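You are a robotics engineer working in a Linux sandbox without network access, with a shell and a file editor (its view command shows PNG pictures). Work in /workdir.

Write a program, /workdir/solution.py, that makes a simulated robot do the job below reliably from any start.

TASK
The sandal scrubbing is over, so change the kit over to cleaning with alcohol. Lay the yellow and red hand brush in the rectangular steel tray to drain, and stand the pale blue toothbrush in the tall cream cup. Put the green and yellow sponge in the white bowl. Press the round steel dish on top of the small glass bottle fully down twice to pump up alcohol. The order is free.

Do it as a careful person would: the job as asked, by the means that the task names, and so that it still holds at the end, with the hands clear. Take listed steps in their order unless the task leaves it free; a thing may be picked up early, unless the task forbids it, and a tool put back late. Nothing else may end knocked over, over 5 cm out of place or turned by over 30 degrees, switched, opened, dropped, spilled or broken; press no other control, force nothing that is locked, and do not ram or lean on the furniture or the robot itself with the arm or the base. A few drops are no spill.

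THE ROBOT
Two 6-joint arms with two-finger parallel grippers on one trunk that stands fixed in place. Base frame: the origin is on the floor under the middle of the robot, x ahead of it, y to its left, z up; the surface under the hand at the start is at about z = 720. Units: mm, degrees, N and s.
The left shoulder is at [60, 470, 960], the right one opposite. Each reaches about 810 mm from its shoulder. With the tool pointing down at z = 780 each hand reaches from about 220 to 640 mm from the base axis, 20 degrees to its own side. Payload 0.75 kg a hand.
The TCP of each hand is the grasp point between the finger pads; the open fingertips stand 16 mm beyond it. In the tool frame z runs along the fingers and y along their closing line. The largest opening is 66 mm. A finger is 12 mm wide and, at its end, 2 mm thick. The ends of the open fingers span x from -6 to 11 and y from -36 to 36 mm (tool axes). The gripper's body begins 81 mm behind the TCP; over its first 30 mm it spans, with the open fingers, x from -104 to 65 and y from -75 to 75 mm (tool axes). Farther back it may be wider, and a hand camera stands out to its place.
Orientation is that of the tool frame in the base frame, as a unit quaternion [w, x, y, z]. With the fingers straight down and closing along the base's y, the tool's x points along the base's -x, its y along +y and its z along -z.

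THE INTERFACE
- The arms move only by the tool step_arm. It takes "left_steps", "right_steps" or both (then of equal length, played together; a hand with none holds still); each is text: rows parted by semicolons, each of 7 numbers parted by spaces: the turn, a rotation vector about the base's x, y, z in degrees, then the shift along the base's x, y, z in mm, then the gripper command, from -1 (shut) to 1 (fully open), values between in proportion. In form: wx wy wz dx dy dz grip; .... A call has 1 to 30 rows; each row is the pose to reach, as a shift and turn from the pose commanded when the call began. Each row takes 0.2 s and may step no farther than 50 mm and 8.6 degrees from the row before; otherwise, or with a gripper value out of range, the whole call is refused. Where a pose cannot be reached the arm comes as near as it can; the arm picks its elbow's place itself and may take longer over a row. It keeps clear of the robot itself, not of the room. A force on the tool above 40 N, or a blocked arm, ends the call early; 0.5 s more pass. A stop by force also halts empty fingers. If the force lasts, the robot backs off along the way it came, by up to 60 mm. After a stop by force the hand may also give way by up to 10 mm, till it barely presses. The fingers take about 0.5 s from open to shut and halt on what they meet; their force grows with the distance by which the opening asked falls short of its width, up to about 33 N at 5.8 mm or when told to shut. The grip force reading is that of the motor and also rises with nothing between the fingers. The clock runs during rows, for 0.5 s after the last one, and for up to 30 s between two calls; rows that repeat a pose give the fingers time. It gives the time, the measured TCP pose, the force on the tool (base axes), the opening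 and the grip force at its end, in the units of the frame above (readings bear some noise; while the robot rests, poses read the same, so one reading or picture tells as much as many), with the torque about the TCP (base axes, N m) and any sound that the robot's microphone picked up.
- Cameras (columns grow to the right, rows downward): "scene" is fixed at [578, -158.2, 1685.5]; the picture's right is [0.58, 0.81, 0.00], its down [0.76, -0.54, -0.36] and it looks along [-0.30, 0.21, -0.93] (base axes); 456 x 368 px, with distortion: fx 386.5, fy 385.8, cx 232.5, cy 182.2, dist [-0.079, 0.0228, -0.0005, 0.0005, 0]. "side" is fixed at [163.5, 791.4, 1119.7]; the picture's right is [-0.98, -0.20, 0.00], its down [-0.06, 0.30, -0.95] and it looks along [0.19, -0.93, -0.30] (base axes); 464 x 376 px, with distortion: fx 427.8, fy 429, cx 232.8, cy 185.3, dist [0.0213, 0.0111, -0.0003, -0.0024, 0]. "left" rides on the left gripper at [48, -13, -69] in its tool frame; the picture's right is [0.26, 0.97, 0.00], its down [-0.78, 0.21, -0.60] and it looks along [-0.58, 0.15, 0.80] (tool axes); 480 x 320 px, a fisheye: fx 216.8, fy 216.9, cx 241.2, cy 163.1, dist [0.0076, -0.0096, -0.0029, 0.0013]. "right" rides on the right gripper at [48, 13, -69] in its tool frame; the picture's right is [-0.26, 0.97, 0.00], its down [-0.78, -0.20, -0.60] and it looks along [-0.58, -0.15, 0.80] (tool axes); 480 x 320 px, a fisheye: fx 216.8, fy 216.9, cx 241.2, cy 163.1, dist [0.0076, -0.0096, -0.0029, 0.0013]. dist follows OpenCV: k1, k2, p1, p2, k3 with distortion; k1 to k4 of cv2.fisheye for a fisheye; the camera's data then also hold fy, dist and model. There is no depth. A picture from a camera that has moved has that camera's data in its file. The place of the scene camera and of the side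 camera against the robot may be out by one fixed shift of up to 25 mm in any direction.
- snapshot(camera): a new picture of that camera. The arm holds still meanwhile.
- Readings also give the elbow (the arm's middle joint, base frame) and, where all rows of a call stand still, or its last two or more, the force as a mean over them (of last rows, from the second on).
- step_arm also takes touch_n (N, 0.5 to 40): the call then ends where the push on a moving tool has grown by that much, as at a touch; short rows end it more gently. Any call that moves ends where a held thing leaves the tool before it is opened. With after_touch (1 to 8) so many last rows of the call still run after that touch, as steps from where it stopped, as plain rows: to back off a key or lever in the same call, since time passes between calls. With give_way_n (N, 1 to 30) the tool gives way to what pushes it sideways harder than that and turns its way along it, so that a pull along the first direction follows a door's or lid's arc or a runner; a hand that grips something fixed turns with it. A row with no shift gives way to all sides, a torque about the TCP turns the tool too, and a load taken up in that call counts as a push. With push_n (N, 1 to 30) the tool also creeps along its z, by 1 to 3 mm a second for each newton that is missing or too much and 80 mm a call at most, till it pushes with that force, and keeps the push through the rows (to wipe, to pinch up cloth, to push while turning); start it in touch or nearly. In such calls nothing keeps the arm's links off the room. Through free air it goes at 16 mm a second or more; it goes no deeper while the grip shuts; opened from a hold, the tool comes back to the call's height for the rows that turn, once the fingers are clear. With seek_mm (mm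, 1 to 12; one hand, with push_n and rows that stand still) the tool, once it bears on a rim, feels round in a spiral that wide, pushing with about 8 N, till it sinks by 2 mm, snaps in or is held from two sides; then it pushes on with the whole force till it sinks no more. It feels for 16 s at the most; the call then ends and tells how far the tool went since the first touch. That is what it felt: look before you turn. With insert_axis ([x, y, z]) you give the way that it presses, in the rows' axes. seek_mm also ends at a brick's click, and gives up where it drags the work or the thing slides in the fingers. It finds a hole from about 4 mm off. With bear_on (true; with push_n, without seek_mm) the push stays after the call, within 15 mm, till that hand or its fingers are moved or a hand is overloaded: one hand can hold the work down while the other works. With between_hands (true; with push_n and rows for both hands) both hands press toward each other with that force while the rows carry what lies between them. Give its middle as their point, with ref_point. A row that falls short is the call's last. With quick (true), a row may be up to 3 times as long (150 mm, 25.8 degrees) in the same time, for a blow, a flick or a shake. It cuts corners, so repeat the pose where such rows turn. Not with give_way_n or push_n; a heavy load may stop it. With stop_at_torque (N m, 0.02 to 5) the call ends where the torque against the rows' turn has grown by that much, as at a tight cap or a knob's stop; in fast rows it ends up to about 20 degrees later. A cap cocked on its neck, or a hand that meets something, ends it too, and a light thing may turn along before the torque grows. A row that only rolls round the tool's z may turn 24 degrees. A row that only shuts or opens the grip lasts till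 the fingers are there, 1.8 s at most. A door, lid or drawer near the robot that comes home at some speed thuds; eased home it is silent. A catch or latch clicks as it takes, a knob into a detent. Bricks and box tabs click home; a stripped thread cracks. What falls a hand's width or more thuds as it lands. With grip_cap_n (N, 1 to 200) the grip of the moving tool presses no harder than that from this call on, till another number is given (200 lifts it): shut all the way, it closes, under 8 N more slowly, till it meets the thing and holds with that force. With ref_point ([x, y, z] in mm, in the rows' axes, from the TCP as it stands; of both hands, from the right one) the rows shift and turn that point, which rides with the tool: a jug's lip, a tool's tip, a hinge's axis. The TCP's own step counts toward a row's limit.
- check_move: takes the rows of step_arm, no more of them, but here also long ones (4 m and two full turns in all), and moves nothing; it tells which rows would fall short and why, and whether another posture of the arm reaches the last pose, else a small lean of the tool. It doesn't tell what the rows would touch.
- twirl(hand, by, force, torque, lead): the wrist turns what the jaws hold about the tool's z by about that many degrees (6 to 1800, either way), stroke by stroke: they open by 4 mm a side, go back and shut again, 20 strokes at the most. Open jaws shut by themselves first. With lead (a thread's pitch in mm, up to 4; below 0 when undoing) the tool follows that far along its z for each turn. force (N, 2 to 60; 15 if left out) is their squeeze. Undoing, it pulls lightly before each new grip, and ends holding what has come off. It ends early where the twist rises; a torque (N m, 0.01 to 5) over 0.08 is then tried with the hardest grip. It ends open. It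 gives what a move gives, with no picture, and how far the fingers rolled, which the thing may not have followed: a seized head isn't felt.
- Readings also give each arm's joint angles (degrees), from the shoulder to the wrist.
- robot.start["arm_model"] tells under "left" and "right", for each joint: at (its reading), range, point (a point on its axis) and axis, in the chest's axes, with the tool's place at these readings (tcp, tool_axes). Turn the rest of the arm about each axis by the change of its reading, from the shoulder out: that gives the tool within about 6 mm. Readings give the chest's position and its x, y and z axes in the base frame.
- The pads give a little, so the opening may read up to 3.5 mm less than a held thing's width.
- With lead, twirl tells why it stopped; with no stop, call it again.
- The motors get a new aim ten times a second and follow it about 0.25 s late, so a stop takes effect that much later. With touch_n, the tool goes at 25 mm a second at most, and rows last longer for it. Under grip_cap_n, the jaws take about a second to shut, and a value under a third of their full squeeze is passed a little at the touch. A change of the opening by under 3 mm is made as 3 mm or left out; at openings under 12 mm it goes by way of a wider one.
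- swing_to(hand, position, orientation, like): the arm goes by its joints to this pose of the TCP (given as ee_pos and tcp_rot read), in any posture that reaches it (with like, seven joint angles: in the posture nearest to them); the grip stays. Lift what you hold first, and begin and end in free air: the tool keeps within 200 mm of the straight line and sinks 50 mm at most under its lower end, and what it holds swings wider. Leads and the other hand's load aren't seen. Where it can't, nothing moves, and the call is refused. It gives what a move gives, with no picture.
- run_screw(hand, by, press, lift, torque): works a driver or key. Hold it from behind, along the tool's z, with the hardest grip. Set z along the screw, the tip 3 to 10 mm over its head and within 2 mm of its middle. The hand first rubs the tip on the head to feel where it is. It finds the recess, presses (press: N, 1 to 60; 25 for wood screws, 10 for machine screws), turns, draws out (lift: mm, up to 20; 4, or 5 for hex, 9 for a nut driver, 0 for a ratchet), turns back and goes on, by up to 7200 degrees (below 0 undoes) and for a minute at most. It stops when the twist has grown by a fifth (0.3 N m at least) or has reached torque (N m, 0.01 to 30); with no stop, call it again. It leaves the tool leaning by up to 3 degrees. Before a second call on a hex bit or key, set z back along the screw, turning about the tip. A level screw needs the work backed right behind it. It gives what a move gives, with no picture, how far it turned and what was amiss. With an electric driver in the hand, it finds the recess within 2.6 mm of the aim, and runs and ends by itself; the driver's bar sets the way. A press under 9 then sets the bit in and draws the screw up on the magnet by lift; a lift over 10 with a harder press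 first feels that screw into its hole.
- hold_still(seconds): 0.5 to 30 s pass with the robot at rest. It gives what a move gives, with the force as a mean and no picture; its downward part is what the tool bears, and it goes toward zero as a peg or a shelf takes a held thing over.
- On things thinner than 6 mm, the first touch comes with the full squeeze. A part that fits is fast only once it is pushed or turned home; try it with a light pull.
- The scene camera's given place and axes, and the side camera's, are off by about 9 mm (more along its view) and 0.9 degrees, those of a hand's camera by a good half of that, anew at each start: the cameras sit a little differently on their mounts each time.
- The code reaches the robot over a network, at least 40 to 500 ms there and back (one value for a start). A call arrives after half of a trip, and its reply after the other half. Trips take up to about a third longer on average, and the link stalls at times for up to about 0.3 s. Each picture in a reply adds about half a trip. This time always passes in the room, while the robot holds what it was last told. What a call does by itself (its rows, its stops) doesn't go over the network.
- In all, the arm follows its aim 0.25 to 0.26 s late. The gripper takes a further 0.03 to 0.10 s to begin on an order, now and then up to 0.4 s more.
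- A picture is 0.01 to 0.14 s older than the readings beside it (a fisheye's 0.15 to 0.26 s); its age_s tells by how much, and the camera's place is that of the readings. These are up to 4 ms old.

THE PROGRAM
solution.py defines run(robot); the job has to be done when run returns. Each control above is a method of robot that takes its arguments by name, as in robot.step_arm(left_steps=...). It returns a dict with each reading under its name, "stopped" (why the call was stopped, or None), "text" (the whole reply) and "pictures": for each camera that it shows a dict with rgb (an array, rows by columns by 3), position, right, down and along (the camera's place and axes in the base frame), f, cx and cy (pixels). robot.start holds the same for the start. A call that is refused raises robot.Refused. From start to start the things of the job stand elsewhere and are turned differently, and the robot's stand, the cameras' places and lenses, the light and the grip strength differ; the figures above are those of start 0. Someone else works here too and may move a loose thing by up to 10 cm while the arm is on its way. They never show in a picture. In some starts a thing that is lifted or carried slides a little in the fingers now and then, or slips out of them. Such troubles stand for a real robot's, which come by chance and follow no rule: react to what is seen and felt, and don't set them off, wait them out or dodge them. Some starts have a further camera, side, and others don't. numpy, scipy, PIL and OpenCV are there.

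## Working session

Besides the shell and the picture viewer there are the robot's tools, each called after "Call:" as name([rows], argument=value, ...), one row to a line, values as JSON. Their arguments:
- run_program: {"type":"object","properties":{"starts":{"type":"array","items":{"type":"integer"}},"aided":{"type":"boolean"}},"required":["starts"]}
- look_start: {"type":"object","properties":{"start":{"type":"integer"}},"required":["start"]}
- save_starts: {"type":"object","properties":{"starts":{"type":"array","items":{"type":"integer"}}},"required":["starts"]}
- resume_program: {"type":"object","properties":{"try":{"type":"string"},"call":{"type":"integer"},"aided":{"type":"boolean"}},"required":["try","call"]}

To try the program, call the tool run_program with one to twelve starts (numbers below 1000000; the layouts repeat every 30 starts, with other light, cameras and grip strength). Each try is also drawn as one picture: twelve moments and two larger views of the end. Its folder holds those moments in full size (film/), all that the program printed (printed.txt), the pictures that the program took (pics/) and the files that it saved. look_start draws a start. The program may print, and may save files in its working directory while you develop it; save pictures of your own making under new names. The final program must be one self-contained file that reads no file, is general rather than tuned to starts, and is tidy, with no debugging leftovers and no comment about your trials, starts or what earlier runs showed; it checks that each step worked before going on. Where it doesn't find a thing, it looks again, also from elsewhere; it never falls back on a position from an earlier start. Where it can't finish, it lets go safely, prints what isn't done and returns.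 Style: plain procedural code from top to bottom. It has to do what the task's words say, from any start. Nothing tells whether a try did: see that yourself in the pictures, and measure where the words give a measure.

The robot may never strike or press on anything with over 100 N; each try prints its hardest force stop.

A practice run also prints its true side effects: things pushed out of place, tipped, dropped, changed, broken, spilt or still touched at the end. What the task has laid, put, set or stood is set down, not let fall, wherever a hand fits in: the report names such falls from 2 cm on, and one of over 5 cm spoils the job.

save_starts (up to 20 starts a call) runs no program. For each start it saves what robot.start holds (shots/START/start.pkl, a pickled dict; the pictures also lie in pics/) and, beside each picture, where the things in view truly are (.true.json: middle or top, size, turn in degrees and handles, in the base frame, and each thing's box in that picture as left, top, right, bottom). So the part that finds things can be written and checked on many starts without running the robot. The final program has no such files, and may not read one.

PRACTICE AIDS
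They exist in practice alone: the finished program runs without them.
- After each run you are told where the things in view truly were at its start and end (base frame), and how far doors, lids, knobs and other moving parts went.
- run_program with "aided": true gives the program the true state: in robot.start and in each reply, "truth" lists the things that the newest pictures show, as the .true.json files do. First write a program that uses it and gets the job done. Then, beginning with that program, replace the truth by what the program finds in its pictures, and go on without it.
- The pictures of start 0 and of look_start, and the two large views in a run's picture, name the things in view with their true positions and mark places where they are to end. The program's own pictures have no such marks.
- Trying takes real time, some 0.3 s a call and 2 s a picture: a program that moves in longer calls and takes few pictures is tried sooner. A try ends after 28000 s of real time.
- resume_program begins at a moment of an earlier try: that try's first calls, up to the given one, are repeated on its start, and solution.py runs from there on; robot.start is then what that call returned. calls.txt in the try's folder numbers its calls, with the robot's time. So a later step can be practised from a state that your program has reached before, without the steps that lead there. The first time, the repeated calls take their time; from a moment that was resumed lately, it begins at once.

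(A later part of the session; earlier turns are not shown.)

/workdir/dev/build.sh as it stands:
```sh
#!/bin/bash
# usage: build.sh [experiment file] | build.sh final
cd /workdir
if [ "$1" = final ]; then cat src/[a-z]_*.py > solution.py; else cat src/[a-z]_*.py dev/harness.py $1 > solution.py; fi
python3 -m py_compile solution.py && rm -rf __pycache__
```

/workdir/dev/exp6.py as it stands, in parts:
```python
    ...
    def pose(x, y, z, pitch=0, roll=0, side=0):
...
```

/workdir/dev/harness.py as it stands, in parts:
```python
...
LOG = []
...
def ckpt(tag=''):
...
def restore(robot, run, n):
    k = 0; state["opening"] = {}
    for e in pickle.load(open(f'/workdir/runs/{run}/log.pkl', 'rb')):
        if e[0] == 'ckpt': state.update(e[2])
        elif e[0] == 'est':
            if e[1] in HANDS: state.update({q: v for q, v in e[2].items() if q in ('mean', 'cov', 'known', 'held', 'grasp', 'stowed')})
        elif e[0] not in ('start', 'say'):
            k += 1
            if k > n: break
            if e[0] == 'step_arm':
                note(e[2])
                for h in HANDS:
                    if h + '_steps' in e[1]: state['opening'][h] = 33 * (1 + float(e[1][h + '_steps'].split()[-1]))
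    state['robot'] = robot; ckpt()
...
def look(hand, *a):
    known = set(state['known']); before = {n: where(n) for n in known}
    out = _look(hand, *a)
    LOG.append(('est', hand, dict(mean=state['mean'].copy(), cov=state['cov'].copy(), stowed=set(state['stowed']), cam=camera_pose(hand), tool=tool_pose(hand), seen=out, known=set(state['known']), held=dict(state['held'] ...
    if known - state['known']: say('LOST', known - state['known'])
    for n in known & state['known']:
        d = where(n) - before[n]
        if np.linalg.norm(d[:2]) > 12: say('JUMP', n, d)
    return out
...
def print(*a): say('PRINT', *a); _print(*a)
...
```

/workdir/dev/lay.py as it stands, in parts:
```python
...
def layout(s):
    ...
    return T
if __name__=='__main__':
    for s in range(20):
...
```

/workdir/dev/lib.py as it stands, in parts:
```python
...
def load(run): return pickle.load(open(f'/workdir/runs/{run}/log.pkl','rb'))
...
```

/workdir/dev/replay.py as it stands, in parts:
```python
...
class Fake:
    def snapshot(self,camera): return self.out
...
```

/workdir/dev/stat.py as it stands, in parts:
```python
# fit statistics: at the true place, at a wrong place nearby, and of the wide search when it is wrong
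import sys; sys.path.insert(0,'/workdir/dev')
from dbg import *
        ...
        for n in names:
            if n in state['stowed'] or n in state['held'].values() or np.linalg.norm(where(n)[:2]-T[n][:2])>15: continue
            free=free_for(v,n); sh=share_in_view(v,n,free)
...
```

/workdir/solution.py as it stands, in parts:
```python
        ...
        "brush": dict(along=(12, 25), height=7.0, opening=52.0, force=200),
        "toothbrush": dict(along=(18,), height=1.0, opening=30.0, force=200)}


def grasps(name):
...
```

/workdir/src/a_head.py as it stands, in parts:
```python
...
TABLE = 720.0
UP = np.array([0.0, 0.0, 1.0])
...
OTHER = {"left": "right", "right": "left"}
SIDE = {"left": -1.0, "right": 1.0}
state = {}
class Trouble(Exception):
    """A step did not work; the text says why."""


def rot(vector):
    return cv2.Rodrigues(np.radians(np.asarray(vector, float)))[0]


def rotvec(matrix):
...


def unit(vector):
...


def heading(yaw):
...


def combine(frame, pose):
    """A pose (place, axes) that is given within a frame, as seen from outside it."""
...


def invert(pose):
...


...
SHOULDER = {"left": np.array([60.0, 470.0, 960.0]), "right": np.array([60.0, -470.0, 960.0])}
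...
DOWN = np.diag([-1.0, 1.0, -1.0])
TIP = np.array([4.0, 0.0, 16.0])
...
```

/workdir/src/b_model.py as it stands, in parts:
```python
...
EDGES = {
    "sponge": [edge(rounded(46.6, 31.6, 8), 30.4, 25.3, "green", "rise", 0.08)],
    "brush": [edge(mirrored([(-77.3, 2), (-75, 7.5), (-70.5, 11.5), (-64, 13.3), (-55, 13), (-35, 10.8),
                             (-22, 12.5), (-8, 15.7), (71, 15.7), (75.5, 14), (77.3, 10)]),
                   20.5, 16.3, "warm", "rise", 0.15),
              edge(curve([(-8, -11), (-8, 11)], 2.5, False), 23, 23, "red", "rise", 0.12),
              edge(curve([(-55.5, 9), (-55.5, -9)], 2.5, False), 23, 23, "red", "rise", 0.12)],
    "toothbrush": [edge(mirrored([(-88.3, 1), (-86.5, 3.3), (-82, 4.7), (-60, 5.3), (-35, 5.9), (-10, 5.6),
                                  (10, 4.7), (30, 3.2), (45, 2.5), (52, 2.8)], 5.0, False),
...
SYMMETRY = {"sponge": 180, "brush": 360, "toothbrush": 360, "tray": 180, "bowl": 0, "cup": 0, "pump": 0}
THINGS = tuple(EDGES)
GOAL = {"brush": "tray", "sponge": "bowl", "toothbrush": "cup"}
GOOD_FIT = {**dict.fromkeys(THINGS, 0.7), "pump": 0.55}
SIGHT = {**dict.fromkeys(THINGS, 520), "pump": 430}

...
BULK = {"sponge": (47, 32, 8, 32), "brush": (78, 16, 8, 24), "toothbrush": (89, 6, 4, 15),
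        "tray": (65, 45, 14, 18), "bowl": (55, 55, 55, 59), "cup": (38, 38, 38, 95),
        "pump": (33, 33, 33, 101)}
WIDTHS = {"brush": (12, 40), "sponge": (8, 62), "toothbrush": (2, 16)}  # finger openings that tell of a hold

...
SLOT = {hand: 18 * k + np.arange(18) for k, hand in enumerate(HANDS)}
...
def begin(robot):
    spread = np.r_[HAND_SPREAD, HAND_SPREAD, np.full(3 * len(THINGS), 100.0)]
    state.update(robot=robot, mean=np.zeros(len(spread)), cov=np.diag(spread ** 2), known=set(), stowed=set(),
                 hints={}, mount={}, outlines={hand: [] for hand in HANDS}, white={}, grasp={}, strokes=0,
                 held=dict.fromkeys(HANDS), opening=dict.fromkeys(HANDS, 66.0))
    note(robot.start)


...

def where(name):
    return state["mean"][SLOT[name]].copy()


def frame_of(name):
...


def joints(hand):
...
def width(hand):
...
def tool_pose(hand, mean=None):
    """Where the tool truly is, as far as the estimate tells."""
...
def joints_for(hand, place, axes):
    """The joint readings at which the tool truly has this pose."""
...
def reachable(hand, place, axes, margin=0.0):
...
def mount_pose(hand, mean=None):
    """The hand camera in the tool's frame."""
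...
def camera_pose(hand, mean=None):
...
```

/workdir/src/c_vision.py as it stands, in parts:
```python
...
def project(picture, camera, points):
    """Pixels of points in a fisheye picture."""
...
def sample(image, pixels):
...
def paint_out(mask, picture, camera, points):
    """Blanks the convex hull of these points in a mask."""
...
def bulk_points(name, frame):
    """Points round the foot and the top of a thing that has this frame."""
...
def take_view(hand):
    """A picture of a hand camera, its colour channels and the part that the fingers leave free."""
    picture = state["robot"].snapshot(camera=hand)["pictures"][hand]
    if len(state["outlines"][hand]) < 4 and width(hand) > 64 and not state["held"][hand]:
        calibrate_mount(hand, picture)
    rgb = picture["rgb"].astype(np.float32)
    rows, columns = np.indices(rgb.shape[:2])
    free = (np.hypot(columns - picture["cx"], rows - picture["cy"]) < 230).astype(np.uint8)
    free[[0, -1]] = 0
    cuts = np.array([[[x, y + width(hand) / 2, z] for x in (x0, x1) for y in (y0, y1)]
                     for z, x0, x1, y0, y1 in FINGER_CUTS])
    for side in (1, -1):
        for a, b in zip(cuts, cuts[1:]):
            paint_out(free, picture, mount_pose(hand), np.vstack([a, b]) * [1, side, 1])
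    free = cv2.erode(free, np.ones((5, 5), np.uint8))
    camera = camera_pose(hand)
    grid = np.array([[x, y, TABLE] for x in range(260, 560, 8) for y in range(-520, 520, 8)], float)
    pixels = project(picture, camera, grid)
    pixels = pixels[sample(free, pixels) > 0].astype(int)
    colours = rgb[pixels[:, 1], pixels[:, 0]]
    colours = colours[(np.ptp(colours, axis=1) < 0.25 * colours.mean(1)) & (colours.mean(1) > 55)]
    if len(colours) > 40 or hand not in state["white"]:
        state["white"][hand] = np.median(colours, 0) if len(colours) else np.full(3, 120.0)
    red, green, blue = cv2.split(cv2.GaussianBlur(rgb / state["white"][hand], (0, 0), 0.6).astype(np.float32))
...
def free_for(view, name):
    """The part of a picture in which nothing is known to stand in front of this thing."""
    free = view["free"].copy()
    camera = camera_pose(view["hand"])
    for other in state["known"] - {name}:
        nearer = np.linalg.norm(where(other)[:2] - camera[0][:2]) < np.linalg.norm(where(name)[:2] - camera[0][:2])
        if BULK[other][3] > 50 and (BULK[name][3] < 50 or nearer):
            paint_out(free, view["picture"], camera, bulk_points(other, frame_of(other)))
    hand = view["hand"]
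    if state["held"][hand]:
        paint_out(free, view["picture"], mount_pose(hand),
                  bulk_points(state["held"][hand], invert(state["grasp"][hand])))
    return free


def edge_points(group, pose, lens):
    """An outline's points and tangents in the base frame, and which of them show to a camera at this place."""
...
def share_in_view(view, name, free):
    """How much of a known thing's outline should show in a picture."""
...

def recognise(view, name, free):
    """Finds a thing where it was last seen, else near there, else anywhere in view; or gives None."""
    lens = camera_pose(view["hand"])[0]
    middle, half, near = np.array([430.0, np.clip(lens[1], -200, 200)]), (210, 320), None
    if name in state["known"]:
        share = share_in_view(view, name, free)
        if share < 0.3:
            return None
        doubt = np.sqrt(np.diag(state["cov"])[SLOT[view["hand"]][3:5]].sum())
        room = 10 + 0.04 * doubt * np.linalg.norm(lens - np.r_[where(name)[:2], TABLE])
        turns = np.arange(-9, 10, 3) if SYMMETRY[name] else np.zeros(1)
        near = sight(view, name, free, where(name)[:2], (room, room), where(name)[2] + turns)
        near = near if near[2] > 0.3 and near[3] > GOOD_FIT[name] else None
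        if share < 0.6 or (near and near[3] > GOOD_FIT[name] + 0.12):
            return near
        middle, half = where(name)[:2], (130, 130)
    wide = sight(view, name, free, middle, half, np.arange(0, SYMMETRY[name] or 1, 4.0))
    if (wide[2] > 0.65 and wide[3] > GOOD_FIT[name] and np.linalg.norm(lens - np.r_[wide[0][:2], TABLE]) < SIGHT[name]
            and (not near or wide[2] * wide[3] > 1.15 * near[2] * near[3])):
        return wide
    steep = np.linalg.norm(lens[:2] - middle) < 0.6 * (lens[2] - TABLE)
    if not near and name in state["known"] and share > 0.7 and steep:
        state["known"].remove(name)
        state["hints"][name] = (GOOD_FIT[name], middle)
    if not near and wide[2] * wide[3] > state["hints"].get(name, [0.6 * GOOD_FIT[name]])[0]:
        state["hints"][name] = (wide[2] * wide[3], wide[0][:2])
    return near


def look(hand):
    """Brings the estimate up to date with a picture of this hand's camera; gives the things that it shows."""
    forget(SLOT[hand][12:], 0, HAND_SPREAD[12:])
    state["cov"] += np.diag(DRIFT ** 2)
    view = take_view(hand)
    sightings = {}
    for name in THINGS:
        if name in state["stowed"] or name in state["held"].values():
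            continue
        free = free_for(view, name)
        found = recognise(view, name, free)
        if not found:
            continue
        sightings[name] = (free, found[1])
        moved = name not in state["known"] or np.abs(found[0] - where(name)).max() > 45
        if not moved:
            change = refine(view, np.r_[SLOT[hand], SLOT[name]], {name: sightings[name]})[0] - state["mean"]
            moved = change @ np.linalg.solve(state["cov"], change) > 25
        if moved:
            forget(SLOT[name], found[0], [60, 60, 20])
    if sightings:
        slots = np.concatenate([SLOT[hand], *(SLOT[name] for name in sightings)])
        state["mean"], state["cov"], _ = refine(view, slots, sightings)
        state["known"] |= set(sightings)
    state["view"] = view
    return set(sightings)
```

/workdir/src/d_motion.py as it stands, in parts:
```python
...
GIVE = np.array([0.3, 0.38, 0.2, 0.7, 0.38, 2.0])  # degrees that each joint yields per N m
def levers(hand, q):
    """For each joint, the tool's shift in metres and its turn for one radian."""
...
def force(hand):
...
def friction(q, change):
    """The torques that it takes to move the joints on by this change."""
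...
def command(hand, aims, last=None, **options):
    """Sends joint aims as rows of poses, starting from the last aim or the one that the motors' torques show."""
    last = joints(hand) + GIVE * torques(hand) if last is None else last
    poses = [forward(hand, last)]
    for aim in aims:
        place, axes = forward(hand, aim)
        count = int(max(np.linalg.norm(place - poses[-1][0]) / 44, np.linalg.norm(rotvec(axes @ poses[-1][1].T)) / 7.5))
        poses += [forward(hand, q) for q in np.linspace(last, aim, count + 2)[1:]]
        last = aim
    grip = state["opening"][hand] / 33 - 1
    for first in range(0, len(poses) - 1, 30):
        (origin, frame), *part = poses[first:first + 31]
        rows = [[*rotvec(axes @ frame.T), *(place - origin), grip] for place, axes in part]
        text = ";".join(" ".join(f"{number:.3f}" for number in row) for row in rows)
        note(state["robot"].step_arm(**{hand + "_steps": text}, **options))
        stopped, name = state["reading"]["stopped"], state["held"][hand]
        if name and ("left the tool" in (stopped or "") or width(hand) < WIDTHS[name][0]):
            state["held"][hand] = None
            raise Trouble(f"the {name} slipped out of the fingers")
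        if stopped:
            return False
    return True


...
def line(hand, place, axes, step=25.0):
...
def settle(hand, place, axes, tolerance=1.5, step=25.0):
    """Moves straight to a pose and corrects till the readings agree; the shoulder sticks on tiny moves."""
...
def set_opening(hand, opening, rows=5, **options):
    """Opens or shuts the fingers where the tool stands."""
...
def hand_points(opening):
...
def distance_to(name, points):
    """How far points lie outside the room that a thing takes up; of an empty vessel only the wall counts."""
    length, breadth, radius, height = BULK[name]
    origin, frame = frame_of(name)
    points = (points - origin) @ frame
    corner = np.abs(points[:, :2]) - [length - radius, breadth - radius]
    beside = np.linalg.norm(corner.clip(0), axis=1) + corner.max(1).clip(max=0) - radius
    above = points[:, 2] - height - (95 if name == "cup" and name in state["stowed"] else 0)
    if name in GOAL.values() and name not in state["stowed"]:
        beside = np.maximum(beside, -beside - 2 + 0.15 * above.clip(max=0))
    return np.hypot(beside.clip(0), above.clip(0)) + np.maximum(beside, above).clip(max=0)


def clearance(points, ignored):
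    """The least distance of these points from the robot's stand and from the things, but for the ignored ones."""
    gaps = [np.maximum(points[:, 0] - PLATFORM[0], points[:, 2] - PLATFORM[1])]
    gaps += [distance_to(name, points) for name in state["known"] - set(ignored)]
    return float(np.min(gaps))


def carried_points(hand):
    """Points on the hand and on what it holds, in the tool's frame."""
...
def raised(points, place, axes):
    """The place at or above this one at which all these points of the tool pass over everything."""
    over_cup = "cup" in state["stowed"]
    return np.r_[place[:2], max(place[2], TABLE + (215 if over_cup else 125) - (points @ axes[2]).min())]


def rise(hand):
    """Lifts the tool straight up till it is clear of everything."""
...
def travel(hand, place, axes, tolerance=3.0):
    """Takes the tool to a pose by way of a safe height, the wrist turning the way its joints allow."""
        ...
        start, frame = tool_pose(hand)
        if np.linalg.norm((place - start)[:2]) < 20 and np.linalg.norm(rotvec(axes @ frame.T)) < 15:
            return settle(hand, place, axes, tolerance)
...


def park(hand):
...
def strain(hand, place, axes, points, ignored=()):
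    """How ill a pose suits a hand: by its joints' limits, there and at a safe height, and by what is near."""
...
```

```bash
cd /workdir && cp -r src /tmp/src_ctx3 && python3 - <<'E'
import re
def sub(f,a,b,n=1):
    s=open(f).read(); assert s.count(a)>=1,(f,a); open(f,'w').write(s.replace(a,b) if n==0 else s.replace(a,b,n))
f='src/b_model.py'
sub(f,'''GOOD_FIT = {**dict.fromkeys(THINGS, 0.7), "pump": 0.55}
''','''CONTENT = {vessel: name for name, vessel in GOAL.items()}

# The share of an outline that has to fit for a thing to be found, and to be confirmed where it was.
GOOD_FIT = {**dict.fromkeys(THINGS, 0.7), "tray": 0.6, "pump": 0.52}
FAIR_FIT = {**dict.fromkeys(THINGS, 0.6), "tray": 0.54, "bowl": 0.42, "cup": 0.5, "pump": 0.45}
''')
sub(f,'"sponge": (8, 62)','"sponge": (4, 45)')
sub(f,'''known=set(), stowed=set(),
                 hints={}, mount={}, outlines={hand: [] for hand in HANDS}, white={}, grasp={}, strokes=0,
''','''known=set(), placed={},
                 hints={}, doubts={}, mount={}, outlines={hand: [] for hand in HANDS}, white={}, grasp={}, strokes=0,
''')
sub(f,'''def where(name):''','''def lose(name, spot):
    """Gives a thing up as missing; it is to be looked for at this spot first."""
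    state["known"].discard(name)
    state["hints"][name] = (1.0, spot[:2])


def where(name):''')
f='src/c_vision.py'
sub(f,'''    free = cv2.erode(free, np.ones((5, 5), np.uint8))
''','''    if state["held"][hand]:
        paint_out(free, picture, mount_pose(hand), bulk_points(state["held"][hand], invert(state["grasp"][hand])))
    free = cv2.erode(free, np.ones((5, 5), np.uint8))
''')
sub(f,'and the part that the fingers leave free','and the part that the fingers and their load leave free')
sub(f,'''    hand = view["hand"]
    if state["held"][hand]:
        paint_out(free, view["picture"], mount_pose(hand),
                  bulk_points(state["held"][hand], invert(state["grasp"][hand])))
''','''    for other, frame in state["placed"].items():
        paint_out(free, view["picture"], camera, bulk_points(other, frame))
''')
sub(f,'''def recognise(view, name, free):''','''def recognise(view, name, free, least):''')
sub(f,'''        if share < 0.3:
            return None''','''        if share < least:
            return None''')
sub(f,'near[2] > 0.3 and near[3] > GOOD_FIT[name] else','near[2] > 0.8 * least and near[3] > FAIR_FIT[name] else')
sub(f,'''        state["known"].remove(name)
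        state["hints"][name] = (GOOD_FIT[name], middle)
''','''        lose(name, middle)
''')
sub(f,'def look(hand):','def look(hand, target=None):')
sub(f,'if name in state["stowed"] or','if name in state["placed"] or')
sub(f,'found = recognise(view, name, free)','found = recognise(view, name, free, GLIMPSE if name == target else 0.3)')
sub('src/b_model.py','SIGHT = {','GLIMPSE = 0.15  # the least share of an outline in view by which a thing can be confirmed\nSIGHT = {')
f='src/d_motion.py'
sub(f,'''            state["held"][hand] = None
''','''            state["held"][hand] = None
            lose(name, tool_pose(hand)[0])
''')
sub(f,'''    origin, frame = frame_of(name)
    points = (points''','''    origin, frame = state["placed"].get(name) or frame_of(name)
    filled = CONTENT.get(name) in state["placed"]
    points = (points''')
sub(f,'(95 if name == "cup" and name in state["stowed"] else 0)','(95 if name == "cup" and filled else 0)')
sub(f,'if name in GOAL.values() and name not in state["stowed"]:','if name in CONTENT and not filled:')
sub(f,'for name in state["known"] - set(ignored)]','for name in {*state["known"], *state["placed"]} - set(ignored)]')
sub(f,'''    over_cup = "cup" in state["stowed"]
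    return np.r_[place[:2], max(place[2], TABLE + (215 if over_cup else 125) - (points @ axes[2]).min())]''',
'''    height = 215 if "toothbrush" in state["placed"] else 125
    return np.r_[place[:2], max(place[2], TABLE + height - (points @ axes[2]).min())]''')
sub(f,'[:2]) < 20 and','[:2]) < 30 and')
f='dev/harness.py'
sub(f,"'grasp', 'stowed')","'grasp', 'placed')")
sub(f,"stowed=set(state['stowed'])","placed=dict(state['placed']), target=a and a[0]")
sub('dev/dbg.py',"'stowed'","'placed'")
sub('dev/stat.py',"state['stowed']","state['placed']")
E
cat > src/e_tasks.py <<'E'


# ---------------------------------------------------------------- finding things

def leaning(hand, spot, tilts, yaws):
    """Tool orientations that lean away from the shoulder by these tilts, each with how little it is liked."""
    outward = unit((spot - SHOULDER[hand]) * [1, 1, 0])
    for tilt, yaw in product(tilts, yaws):
        yield 0.01 * tilt ** 2 + 0.0005 * yaw ** 2, rot(np.cross(outward, UP) * tilt) @ rot([0, 0, yaw]) @ DOWN


def cheapest(choices):
    return min(choices, key=lambda choice: choice[0])


def inspect(spot, hands=HANDS, distance=270):
    """Brings the best placed hand camera over a spot of the table and looks; gives the things seen."""
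    spot, choices = np.r_[spot[:2], TABLE], [(np.inf, None, None, None)]
    for hand in hands:
        points = carried_points(hand)
        sight_line = unit(np.array([-0.2, 0.75 * SIDE[hand] if state["held"][hand] else 0, 1]))
        for cost, axes in leaning(hand, spot, range(0, 46, 9), range(-120, 121, 30)):
            place = raised(points, spot - axes @ (mount_pose(hand)[0] + distance * sight_line), axes)
            cost += strain(hand, place, axes, points) + 40 * (sight_line @ axes[2] + 1)
            choices.append((cost + 0.02 * np.linalg.norm(place - tool_pose(hand)[0]), hand, place, axes))
    _, hand, place, axes = cheapest(choices)
    if not hand:
        return set()
    park(OTHER[hand])
    travel(hand, place, axes, 12.0)
    return look(hand)


def sweep(hand, x, z, yaw):
    """Looks over a hand's half of the table from three places in a row."""
    axes = rot([0, 0, yaw * SIDE[hand]]) @ DOWN
    park(OTHER[hand])
    for y in (330, 200, 70):
        place = raised(carried_points(hand), np.array([x, -y * SIDE[hand], z]), axes)
        if reachable(hand, place, axes):
            travel(hand, place, axes, 25.0)
            look(hand)


def find(*names):
    """Looks where these things may have been glimpsed, then all over the table, till they are found."""
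    for (x, z, yaw), hand in product(((340, 990, 0), (440, 990, 0), (330, 970, 70), (450, 970, -70)), HANDS):
        for name in names:
            if name not in state["known"] and name in state["hints"]:
                inspect(state["hints"].pop(name)[1])
        if set(names) <= state["known"]:
            return
        sweep(hand, x, z, yaw)
    if not set(names) <= state["known"]:
        raise Missing(f"the {' and the '.join(set(names) - state['known'])} could not be found")


def confirm(hand, name, room):
    """Makes sure that a thing has stayed in place. If it was missed there before, wrongly, the camera is not trusted."""
    before = where(name)
    if name in look(hand, name):
        if np.abs(where(name) - before)[:3 if SYMMETRY[name] else 2].max() > room:
            raise Trouble(f"the {name} has moved")
    elif np.linalg.norm(state["doubts"].get(name, np.inf) - before[:2]) < 8:
        state["known"].add(name)
    elif share_in_view(state["view"], name, free_for(state["view"], name)) >= GLIMPSE:
        state["doubts"][name] = before[:2]
        lose(name, before)
        raise Trouble(f"the {name} is not where it was")


def close_in(hand, name, pose, heights, way=UP):
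    """Comes down along a way onto a pose in a thing's frame, and confirms the thing's place at each height."""
    for height in heights:
        place, axes = combine(frame_of(name), (pose[0] + way * height, pose[1]))
        if not travel(hand, place, axes, 1.0 + height / 30):
            say('NOT THERE', tool_pose(hand)[0] - place)
        confirm(hand, name, 8 + height / 8)
        say(name, height, name in LOG[-1][2]['seen'] if LOG[-1][0] == 'est' else '?', 'off', (tool_pose(hand)[0] - combine(frame_of(name), pose)[0]) @ frame_of(name)[1], width(hand))


# ---------------------------------------------------------------- choosing how to hold and to set down

# For each thing: where it may be held (x, y and yaw in its own frame, and how little that is liked),
# the tool's pitches there, the fingertips' height, the opening before the grip and the grip's force.
# The sponge is as wide as the open fingers, so they take it across a corner.
HOLD = {"sponge": dict(sites=[(34, 19, 45, 0), (-34, 19, 135, 0), (-34, -19, 225, 0), (34, -19, 315, 0)],
                       pitches=(10, 0, 20, -10, 30), height=10.0, opening=66.0, force=15),
        "brush": dict(sites=[(12, 0, 0, 0), (25, 0, 0, 1.5)],
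                      pitches=(0, 10, -10, 20, -20, 30, -30), height=7.0, opening=52.0, force=200),
        "toothbrush": dict(sites=[(-10, 0, 0, 0), (5, 0, 0, 1.5), (18, 0, 0, 3)],
                           pitches=(24, 32, 16, 8, 0, -8), height=-1.0, opening=30.0, force=200)}


def grasps(name):
    """Tool poses in the thing's own frame, each with how little it is liked."""
    hold = HOLD[name]
    for (x, y, yaw, cost), flip, pitch, roll in product(hold["sites"], (0, 180), hold["pitches"], (0, -6, 6, -12, 12)):
        axes = rot([0, 0, yaw]) @ rot([roll, 0, 0]) @ rot([0, pitch, 0]) @ rot([0, 0, flip]) @ DOWN
        height = hold["height"] + 6 * abs(axes[2, 0]) + hold["opening"] / 2 * abs(axes[2, 1])
        cost += 0.01 * (pitch - hold["pitches"][0]) ** 2 + 0.15 * roll ** 2
        cup_hidden = name == "toothbrush" and flip
        yield cost + 40 * bool(cup_hidden), (np.array([x, y, height]) - axes @ TIP, axes)


def rests(name, grasp):
    """Poses in a vessel's frame in which its thing may be let go, with how little each is liked and the way out."""
    if name == "brush":
        for flip, yaw in product((0, 180), (0, -18, 18)):
            axes = rot([0, 0, flip + yaw]) @ rot([0, 3, 0])
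            yield 0.03 * abs(yaw), (axes @ [-25, 0, 0] + UP * 4, axes), UP
    elif name == "sponge":
        held_end = 0 if grasp[0][0] > 0 else 180
        for yaw, tilt in product(range(0, 360, 15), (35, 25)):
            axes = rot([0, 0, yaw]) @ rot([0, -tilt, 0]) @ rot([0, 0, held_end])
            low_edge = UP * (14 + 0.6 * (35 - tilt)) - (21 + 0.7 * (35 - tilt)) * heading(yaw)
            yield 0.3 * (35 - tilt), (low_edge + 47 * axes @ heading(held_end), axes), UP + 0.2 * heading(yaw)
    else:
        for yaw, lean, spin in product(range(0, 360, 15), (20, 12), (0, -25, 25)):
            axes = rot([0, 0, yaw]) @ rot([0, lean - 90, 0]) @ rot([spin, 0, 0])
            tail = UP * 12 - 0.75 * lean * heading(yaw)
            yield (0.2 * (20 - lean) + 0.004 * spin ** 2, (tail - axes @ [-88, 0, 4], axes),
                   UP + lean / 110 * heading(yaw))


def best_rest(hand, name, grasp, bound=np.inf):
    """The cost, the pose and the way out with which this hand best lets the thing go, if better than the bound."""
    goal, gripper = GOAL[name], hand_points(HOLD[name]["opening"])
    points = np.vstack([gripper, bulk_points(name, invert(grasp))])
    frame, best = frame_of(goal), (bound, None, None)
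    for cost, rest, way in rests(name, grasp):
        place, axes = combine(combine(frame, rest), grasp)
        cost += 0.002 * np.degrees(np.arccos(-axes[2, 2])) ** 2
        if cost < best[0] and reachable(hand, place, axes):
            cost += strain(hand, place, axes, points, (name, goal))
            cost += 0.6 * max(5 - distance_to(goal, place + gripper @ axes.T).min(), 0) ** 2
            best = cheapest([best, (cost, rest, way)])
    return best


def best_grasp(name):
    """The hand and the grasp with which the thing is best taken and set down, or else just taken."""
    points = hand_points(HOLD[name]["opening"])
    choices = sorted(((cost + strain(hand, *combine(frame_of(name), grasp), points, (name,)), hand, grasp)
                      for hand in HANDS for cost, grasp in grasps(name)), key=lambda choice: choice[0])
    if choices[0][0] > WORST:
        raise Trouble(f"no hand can take the {name}")
    best = (choices[0][0] + WORST, *choices[0][1:])
    for cost, hand, grasp in choices:
        if cost < best[0]:
            more, rest, _ = best_rest(hand, name, grasp, best[0] - cost)
            if rest:
                best = (cost + more, hand, grasp)
    say('plan', name, best[1], best[0], best[2][0] + best[2][1] @ TIP, rotvec(best[2][1] @ DOWN.T))
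    return best[1:]


def vantage(hand, goal, place, axes):
    """The safe place nearest to this one from which the hand camera sees a vessel past what the hand holds."""
    view, rim = state["view"], edge_points(EDGES[goal][0], where(goal), place)[0]
    place, choices = raised(carried_points(hand), place, axes), []
    for distance, yaw in product(range(0, 151, 25), range(0, 360, 30)):
        spot = place + distance * heading(yaw)
        pixels = project(view["picture"], combine((spot, axes), mount_pose(hand)), rim)
        choices.append((distance - 400 * min(sample(view["free"], pixels).mean(), 0.8)
                        + 1000 * (not reachable(hand, spot, axes, 3)), spot))
    return cheapest(choices)[1]


# ---------------------------------------------------------------- taking and setting down

def pick(name):
    """Takes a thing up; gives the hand that holds it."""
    find(name, GOAL[name])
    hand, grasp = best_grasp(name)
    park(OTHER[hand])
    set_opening(hand, HOLD[name]["opening"])
    close_in(hand, name, grasp, (110, 60, 36, 0))
    set_opening(hand, 0, 10, grip_cap_n=HOLD[name]["force"])
    say('width', width(hand), state["reading"][hand + "_grasp_force"])
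    if not WIDTHS[name][0] < width(hand) < WIDTHS[name][1]:
        set_opening(hand, HOLD[name]["opening"], grip_cap_n=200)
        raise Trouble(f"the fingers did not close on the {name}")
    state["held"][hand], state["grasp"][hand] = name, grasp
    state["known"].discard(name)
    state["hints"].pop(name, None)
    rise(hand)
    say('width', width(hand), state["reading"][hand + "_grasp_force"])
    return hand


def let_go(hand):
    """Opens the fingers and draws them back along the tool; gives the frame that the thing had."""
    name, state["held"][hand] = state["held"][hand], None
    frame = combine(tool_pose(hand), invert(state["grasp"][hand]))
    set_opening(hand, HOLD[name]["opening"], 7, grip_cap_n=200)
    look(hand) if False else state["robot"].snapshot(camera=hand)
    place, axes = tool_pose(hand)
    line(hand, place - 45 * axes[:, 2], axes, 8)
    state["robot"].snapshot(camera=hand)
    return frame


def set_aside(hand):
    """Lays what a hand holds on a free spot of the table, near its vessel."""
    name, grasp, points = state["held"][hand], state["grasp"][hand], carried_points(hand)
    choices = []
    for x, y, yaw in product(range(300, 481, 45), range(-280, 281, 40), range(0, 360, 30)):
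        frame = (np.array([x, y, TABLE + 1]), rot([0, 0, yaw]))
        place, axes = combine(frame, grasp)
        cost = strain(hand, place, axes, points) + 0.1 * np.linalg.norm(frame[0][:2] - where(GOAL[name])[:2])
        if cost < np.inf:
            cost += max(35 - clearance(bulk_points(name, frame), ()), 0) ** 2
        choices.append((cost, place, axes))
    _, place, axes = cheapest(choices)
    park(OTHER[hand])
    travel(hand, place + UP * 30, axes)
    settle(hand, place, axes, 2.0, 6)
    lose(name, let_go(hand)[0])


def put(hand, name):
    """Sets a held thing into its vessel."""
    goal, grasp = GOAL[name], state["grasp"][hand]
    find(goal)
    _, rest, way = best_rest(hand, name, grasp, 2 * WORST)
    if not rest:
        set_aside(hand)
        raise Trouble(f"the {hand} hand cannot bring the {name} to the {goal}")
    say('rest', _, rest[0], rotvec(rest[1]))
    park(OTHER[hand])
    look(hand)
    place, axes = combine(frame_of(goal), combine(rest, grasp))
    travel(hand, vantage(hand, goal, place, axes), axes, 6.0)
    confirm(hand, goal, 25)
    say('vantage', tool_pose(hand)[0] - place, LOG[-1][2]['seen'] if LOG[-1][0] == 'est' else '?')
    depth = BULK[goal][3]
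    close_in(hand, goal, combine(rest, grasp), (depth + 15, depth / 2, 0), way)
    state["placed"][name] = let_go(hand)


def best_push(spot, target):
    """The hand and the tool's orientation with which shut fingers best push down on this spot of a thing."""
    ignored = (target, CONTENT.get(target))
    return cheapest((3 * cost + strain(hand, spot - axes @ TIP, axes, hand_points(0), ignored), hand, axes)
                    for hand in HANDS for cost, axes in leaning(hand, spot, range(0, 31, 5), range(-90, 91, 45)))[1:]


def tuck_in():
    """Nudges the sponge down, for it is a tight fit in the bowl."""
    spot = frame_of("bowl")[0] + UP * 38
    hand, axes = best_push(spot, "bowl")
    park(OTHER[hand])
    set_opening(hand, 10)
    travel(hand, spot - axes @ TIP + UP * 60, axes)
    state["robot"].snapshot(camera=hand)
    for height in (0, 60):
        line(hand, spot - axes @ TIP + UP * height, axes, 6)
        state["robot"].snapshot(camera=hand)


def lies_in(name):
    """Whether enough of the thing's colour shows in its vessel's opening."""
    goal = GOAL[name]
    for distance in (270, 320):
        find(goal)
        if goal in inspect(where(goal), distance=distance):
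            view, (length, breadth, _, height) = state["view"], BULK[goal]
            grid = np.array(list(product(range(-length, length + 1), range(-breadth, breadth + 1), [height])))
            origin, frame = frame_of(goal)
            pixels = project(view["picture"], camera_pose(view["hand"]), origin + grid @ frame.T)
            say('cover', name, {c: [round(float(np.mean(sample(view["channels"][c], pixels) > t)), 2) for t in (.1, .2, .3, .45)] for c in ('green', 'warm', 'blue')})
            return True
    return False


def holder(name):
    return next((hand for hand in HANDS if state["held"][hand] == name), None)


def stow(name):
    """Gets a thing into its vessel, unless it is there already."""
    goal = GOAL[name]
    outside = name in state["known"] and np.linalg.norm((where(name) - where(goal))[:2]) > 40
    if not holder(name) and not outside and name in state["placed"] and lies_in(name):
        return
    state["placed"].pop(name, None)
    put(holder(name) or pick(name), name)
    if name == "sponge":
        tuck_in()
    recover()
    if not lies_in(name):
        raise Trouble(f"the {name} is not seen in the {goal}")


# ---------------------------------------------------------------- pumping

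DISH = np.array([0.0, 0.0, 99.0])  # the middle of the pump's dish, from the bottle's foot
STROKE = 6.0


def press(hand, place, axes):
    """Presses with more and more force till the dish sinks no farther; gives how far it sank."""
    q = joints_for(hand, place - UP * 2, axes)
    touch = q + GIVE * friction(q, q - joints(hand))
    last, heights = None, []
    for newtons in (0, 6, 12, 16, 20, 24, 27, 30, 33, 36):
        aim = touch - GIVE * levers(hand, q)[:, 2] * newtons
        going, last = command(hand, [aim] * 4, last), aim
        say(newtons, 'tip', tool_pose(hand)[0] - place, 'F', force(hand))
        if not going:
            break
        heights.append(tool_pose(hand)[0][2])
        sunk = heights[0] - heights[-1]
        if sunk > 2 * STROKE or (sunk > STROKE - 1 and heights[-3:][0] - heights[-1] < 0.6):
            break
    line(hand, place + UP * 16, axes, 5)
    return heights[0] - min(heights) if heights else 0.0


def pump(name):
    """Presses the dish fully down till that has been done twice."""
    if state["strokes"] == 2:
        return
    find(name)
    hand, axes = best_push(frame_of(name)[0] + DISH, name)
    park(OTHER[hand])
    set_opening(hand, 0)
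    heights = (110, 55, 25, 8)
    while state["strokes"] < 2:
        close_in(hand, name, combine(invert((np.zeros(3), frame_of(name)[1])), (DISH - axes @ TIP, axes)), heights)
        sunk = press(hand, frame_of(name)[0] + DISH - axes @ TIP, axes)
        say('sunk', sunk)
        if not STROKE - 2.5 < sunk < 2 * STROKE:
            raise Trouble(f"the pump's dish sank by {sunk:.1f} mm")
        state["strokes"] += 1
        heights = (25, 8)
    recover()


# ---------------------------------------------------------------- the job

def recover():
    """Lifts both hands clear and opens those that hold nothing."""
    for hand in HANDS:
        rise(hand)
        if not state["held"][hand]:
            set_opening(hand, 66, grip_cap_n=200)


def attempt(step, *arguments, tries=5):
    """Takes a step till it works; gives None, or else what went wrong last."""
    for number in range(tries):
        try:
            if number:
                recover()
            return step(*arguments)
        except (Trouble, state["robot"].Refused) as trouble:
            print(trouble)
            reason = str(trouble)
            if isinstance(trouble, Missing):
                break
    return reason


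def survey():
    for hand in HANDS:
        park(hand)
        look(hand)
    for hand in HANDS:
        sweep(hand, 320, 1000, 0)


def run(robot):
    begin(robot)
    attempt(survey)
    undone = {}
    for name in ("sponge", "pump", "brush", "toothbrush"):
        ckpt(name)
        undone[name] = attempt(pump if name == "pump" else stow, name)
        if holder(name):
            attempt(set_aside, holder(name))
        attempt(recover)
    for hand in HANDS:
        attempt(park, hand)
    for name, reason in undone.items():
        if reason:
            print(f"Not done with the {name}: {reason}.")
E
python3 - <<'E'
f='/workdir/src/a_head.py'; s=open(f).read()
s=s.replace('''    """A step did not work; the text says why."""
''','''    """A step did not work; the text says why."""


class Missing(Trouble):
    """A thing was not found anywhere on the table."""
''')
open(f,'w').write(s)
f='/workdir/src/e_tasks.py'; s=open(f).read()
s=s.replace('''opening=30.0, force=200)}
''','''opening=30.0, force=200)}
WORST = 150  # the cost beyond which a pose is not taken
''')
open(f,'w').write(s)
E
cat > dev/plan.py <<'E'
import sys; sys.path.insert(0,'/workdir/dev')
from replay import *
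from lay import layout
rb=Fake(); rb.start=pickle.load(open('/workdir/shots/0/start.pkl','rb'))
def setup(s,rng=None,moved=None):
    begin(rb); T=layout(s)
    for n in THINGS:
        state['mean'][SLOT[n]]=T[n]; state['known'].add(n)
if __name__=='__main__':
    say=lambda *a:None
    import lib; lib.say=say
    for s in range(int(sys.argv[1]),int(sys.argv[2])):
        setup(s); out=[]
        for n in ('sponge','brush','toothbrush'):
            t=time.time()
            try:
                h,g=best_grasp(n); c,r,w=best_rest(h,n,g); p,A=combine(combine(frame_of(GOAL[n]),r),g)
                c0=strain(h,*combine(frame_of(n),g),hand_points(HOLD[n]['opening']),(n,))
                tip=g[0]+g[1]@TIP; yaw=[q[2] for q in HOLD[n]['sites'] if abs(q[0]-tip[0])+abs(q[1]-tip[1])<1][0]; G=rot([0,0,-yaw])@g[1]
                pitch=np.degrees(np.arcsin(G[0,2])); roll=np.degrees(np.arcsin(G[2,1]))
                out.append(f"{n[:3]} {h[0]} {c0:.0f}+{c:.0f} x{tip[0]:.0f} f{int(G[0,0]>0)} p{-pitch:.0f} r{roll:.0f} t{np.degrees(np.arccos(r[1][2,2])):.0f} g{distance_to(GOAL[n],p+hand_points(HOLD[n]['opening'])@A.T).min():.0f} ({time.time()-t:.0f}s)")
                state['placed'][n]=combine(frame_of(GOAL[n]),r)
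            except Exception as e: out.append(repr(e))
            state['known'].discard(n)
        print(s,' | '.join(out))
E
(python3 dev/plan.py 0 10 > /tmp/p0 & python3 dev/plan.py 10 20 > /tmp/p1; wait; cat /tmp/p0 /tmp/p1)
```

```text
0 spo r 0+2 x34 f0 p10 r-6 t35 g4 (1s) | bru l 0+0 x12 f0 p-0 r0 t3 g12 (0s) | too l 2+3 x-10 f0 p32 r0 t70 g7 (0s)
1 spo r 0+1 x-34 f0 p20 r6 t35 g4 (1s) | bru l 0+0 x12 f0 p-0 r0 t3 g12 (0s) | too r 0+6 x-10 f0 p24 r0 t70 g4 (0s)
2 spo r 0+2 x34 f1 p10 r6 t35 g4 (1s) | bru l 1+0 x12 f0 p-0 r0 t3 g12 (0s) | too l 4+6 x-10 f0 p24 r0 t70 g4 (0s)
3 spo l 1+4 x34 f0 p30 r-6 t35 g4 (1s) | bru l 2+2 x25 f1 p30 r0 t3 g11 (0s) | too l 0+3 x-10 f0 p32 r0 t70 g7 (0s)
4 spo r 0+2 x34 f1 p10 r6 t35 g4 (1s) | bru l 0+0 x12 f0 p-0 r0 t3 g12 (0s) | too r 3+21 x5 f0 p24 r0 t78 g15 (1s)
5 spo r 0+2 x34 f0 p10 r-6 t35 g4 (1s) | bru l 0+0 x12 f0 p-0 r0 t3 g12 (0s) | too l 1+8 x5 f0 p8 r-6 t70 g6 (0s)
6 spo r 3+2 x-34 f0 p-0 r-6 t35 g4 (0s) | bru l 0+0 x12 f1 p-0 r0 t3 g12 (0s) | too l 0+3 x-10 f0 p32 r0 t70 g7 (0s)
7 spo r 0+2 x-34 f0 p10 r6 t35 g4 (1s) | bru l 0+0 x12 f1 p-10 r-0 t3 g12 (0s) | too l 2+6 x-10 f0 p24 r0 t70 g4 (0s)
8 spo r 0+2 x34 f0 p10 r-6 t35 g4 (1s) | bru l 0+0 x12 f0 p-0 r0 t3 g12 (0s) | too l 0+8 x5 f0 p8 r0 t70 g8 (0s)
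9 spo r 0+2 x-34 f0 p-0 r-6 t35 g4 (0s) | bru l 0+0 x12 f0 p-10 r0 t3 g12 (0s) | too r 0+16 x5 f0 p8 r0 t78 g6 (1s)
10 spo r 2+2 x-34 f0 p-0 r6 t35 g4 (0s) | bru l 12+2 x25 f1 p10 r-12 t3 g9 (0s) | too l 7+8 x5 f0 p8 r0 t70 g8 (1s)
11 spo r 0+2 x34 f0 p10 r-6 t35 g4 (1s) | bru l 0+0 x12 f0 p-0 r0 t3 g12 (0s) | too r 2+8 x5 f0 p8 r0 t70 g8 (1s)
12 spo r 0+3 x-34 f1 p10 r6 t35 g4 (1s) | bru l 0+0 x12 f0 p-0 r0 t3 g12 (0s) | too l 3+8 x5 f0 p8 r6 t70 g6 (1s)
13 spo r 0+2 x34 f0 p10 r-6 t35 g4 (1s) | bru l 0+0 x12 f0 p-0 r0 t3 g12 (0s) | too l 4+25 x-10 f0 p-8 r0 t70 g0 (0s)
14 spo r 0+2 x34 f1 p-0 r6 t35 g4 (1s) | bru l 0+0 x12 f0 p-0 r0 t3 g12 (0s) | too l 2+8 x5 f0 p8 r0 t70 g8 (0s)
15 spo r 0+2 x34 f0 p10 r-6 t35 g4 (1s) | bru l 0+0 x12 f0 p10 r0 t3 g12 (0s) | too l 8+12 x18 f0 p-8 r-6 t70 g8 (1s)
16 spo r 0+2 x34 f0 p-0 r-6 t35 g4 (1s) | bru l 0+0 x12 f0 p-0 r0 t3 g12 (0s) | too l 8+13 x5 f0 p-0 r-6 t70 g3 (1s)
17 spo r 0+2 x34 f0 p10 r-6 t35 g4 (1s) | bru l 0+0 x12 f0 p-0 r0 t3 g12 (0s) | too l 2+6 x5 f0 p16 r0 t70 g10 (0s)
18 spo r 0+2 x-34 f0 p10 r6 t35 g4 (1s) | bru l 0+1 x12 f0 p-0 r0 t3 g12 (0s) | too l 6+37 x-10 f0 p-8 r12 t72 g-1 (0s)
19 spo r 0+4 x-34 f1 p-0 r6 t35 g4 (1s) | bru l 1+0 x25 f0 p-0 r0 t3 g12 (0s) | too l 1+15 x5 f0 p-0 r0 t70 g2 (0s)
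```

```bash
cd /workdir && sed -i 's/+ 0.15 \* roll \*\* 2/+ 0.3 * roll ** 2/' src/e_tasks.py && dev/build.sh
```

```text
(no output)
```

Call:
run_program(starts=[5,6,7], aided=true)

```text
start 5: the program ran to its end; ended at 279 s after 172 calls; force stops 1, the hardest at 41 N; side effects: none; picture: runs/014_start5/film.png
truly, at the start (base frame, mm): yellow hand brush middle [340.0, 130.0, 732.0], turned 0.0 degrees; steel dish for used swabs middle [355.0, 234.0, 729.0], turned -11.0 degrees; pale blue toothbrush middle [388.0, 34.0, 727.0], turned 2.0 degrees; cream brush cup middle [497.0, 226.0, 768.0], turned -170.0 degrees; sponge middle [319.0, -106.0, 736.0]; white bowl middle [470.0, -126.0, 750.0], turned -108.0 degrees; steel pump dish middle [380.0, -290.0, 815.0], slid to -0.0 (shut 0.0, open 6.0); steel pump collar middle [380.0, -290.0, 768.0], turned -90.0 degrees; glass pump bottle middle [380.0, -290.0, 760.0], turned -90.0 degrees; black right sandal middle [716.0, 60.0, 760.0], turned 136.0 degrees
truly, at the end (base frame, mm): yellow hand brush middle [332.0, 238.0, 738.0], turned -10.0 degrees; steel dish for used swabs middle [355.0, 234.0, 729.0], turned -11.0 degrees; pale blue toothbrush middle [516.0, 229.0, 802.0], turned 4.0 degrees; cream brush cup middle [497.0, 226.0, 768.0], turned -170.0 degrees; sponge middle [476.0, -124.0, 767.0]; white bowl middle [471.0, -125.0, 750.0], turned -108.0 degrees; steel pump dish middle [379.0, -290.0, 815.0], slid to -0.0 (shut 0.0, open 6.0); steel pump collar middle [379.0, -290.0, 768.0], turned -90.0 degrees; glass pump bottle middle [379.0, -290.0, 760.0], turned -90.0 degrees; nail brush middle [520.0, -300.0, 737.0], turned -90.0 degrees
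truly, parts that move: steel pump dish slides from 0 (shut) to 6 (open) mm: -0 at the start, -0 to 6 on the way, -0 at the end
  return _methods._mean(a, axis=axis, dtype=dtype,
  ret = ret.dtype.type(ret / rcount)

start 6: the program ran to its end; ended at 292 s after 171 calls; force stops 0; side effects: none; picture: runs/014_start6/film.png
truly, at the start (base frame, mm): yellow hand brush middle [332.0, 44.0, 732.0], turned 165.0 degrees; steel dish for used swabs middle [366.0, 394.0, 729.0], turned -40.0 degrees; pale blue toothbrush middle [376.0, 234.0, 727.0], turned 21.0 degrees; cream brush cup middle [494.0, 85.0, 768.0], turned -93.0 degrees; sponge middle [292.0, -172.0, 736.0]; white bowl middle [487.0, -108.0, 750.0], turned 4.0 degrees; steel pump dish middle [380.0, -240.0, 815.0], slid to -0.0 (shut 0.0, open 6.0); steel pump collar middle [380.0, -240.0, 768.0], turned -90.0 degrees; glass pump bottle middle [380.0, -240.0, 760.0], turned -90.0 degrees; nail brush middle [520.0, -250.0, 737.0], turned -90.0 degrees
truly, at the end (base frame, mm): yellow hand brush middle [347.0, 411.0, 738.0], turned -39.0 degrees; steel dish for used swabs middle [366.0, 394.0, 729.0], turned -40.0 degrees; pale blue toothbrush middle [513.0, 87.0, 802.0], turned -3.0 degrees; cream brush cup middle [494.0, 85.0, 768.0], turned -93.0 degrees; sponge middle [488.0, -100.0, 768.0]; white bowl middle [488.0, -106.0, 750.0], turned 4.0 degrees; steel pump dish middle [380.0, -240.0, 815.0], slid to -0.0 (shut 0.0, open 6.0); steel pump collar middle [380.0, -240.0, 768.0], turned -90.0 degrees; glass pump bottle middle [380.0, -240.0, 760.0], turned -90.0 degrees; nail brush middle [520.0, -250.0, 737.0], turned -90.0 degrees
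truly, parts that move: steel pump dish slides from 0 (shut) to 6 (open) mm: -0 at the start, -0 to 6 on the way, -0 at the end; right box flap turns from -25 (shut) to 165 (open) degrees: -0.3 at the start, -0.3 to -0.3 on the way, -0.3 at the end

start 7: the program ran to its end; ended at 370 s after 217 calls; force stops 1, the hardest at 40 N; side effects: none; picture: runs/014_start7/film.png
truly, at the start (base frame, mm): yellow hand brush middle [314.0, 162.0, 732.0], turned -144.0 degrees; steel dish for used swabs middle [295.0, 334.0, 729.0], turned -2.0 degrees; pale blue toothbrush middle [373.0, 72.0, 727.0], turned 7.0 degrees; cream brush cup middle [504.0, 201.0, 768.0], turned -122.0 degrees; sponge middle [323.0, -130.0, 736.0]; white bowl middle [461.0, -82.0, 750.0], turned 94.0 degrees; steel pump dish middle [380.0, -290.0, 815.0], slid to -0.0 (shut 0.0, open 6.0); steel pump collar middle [380.0, -290.0, 768.0], turned -90.0 degrees; glass pump bottle middle [380.0, -290.0, 760.0], turned -90.0 degrees; nail brush middle [520.0, -300.0, 737.0], turned -90.0 degrees
truly, at the end (base frame, mm): yellow hand brush middle [319.0, 333.0, 738.0], turned 178.0 degrees; steel dish for used swabs middle [295.0, 334.0, 729.0], turned -2.0 degrees; pale blue toothbrush middle [508.0, 183.0, 802.0], turned -75.0 degrees; cream brush cup middle [504.0, 201.0, 768.0], turned -122.0 degrees; sponge middle [460.0, -76.0, 767.0]; white bowl middle [461.0, -82.0, 750.0], turned 94.0 degrees; steel pump dish middle [380.0, -290.0, 815.0], slid to -0.0 (shut 0.0, open 6.0); steel pump collar middle [380.0, -290.0, 768.0], turned -90.0 degrees; glass pump bottle middle [380.0, -290.0, 760.0], turned -90.0 degrees; nail brush middle [520.0, -300.0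, 737.0], turned -90.0 degrees
truly, parts that move: steel pump dish slides from 0 (shut) to 6 (open) mm: -0 at the start, -0 to 6 on the way, -0 at the end; right box flap turns from -25 (shut) to 165 (open) degrees: -0.3 at the start, -0.3 to -0.3 on the way, -0.3 at the end
the cup is not where it was
```

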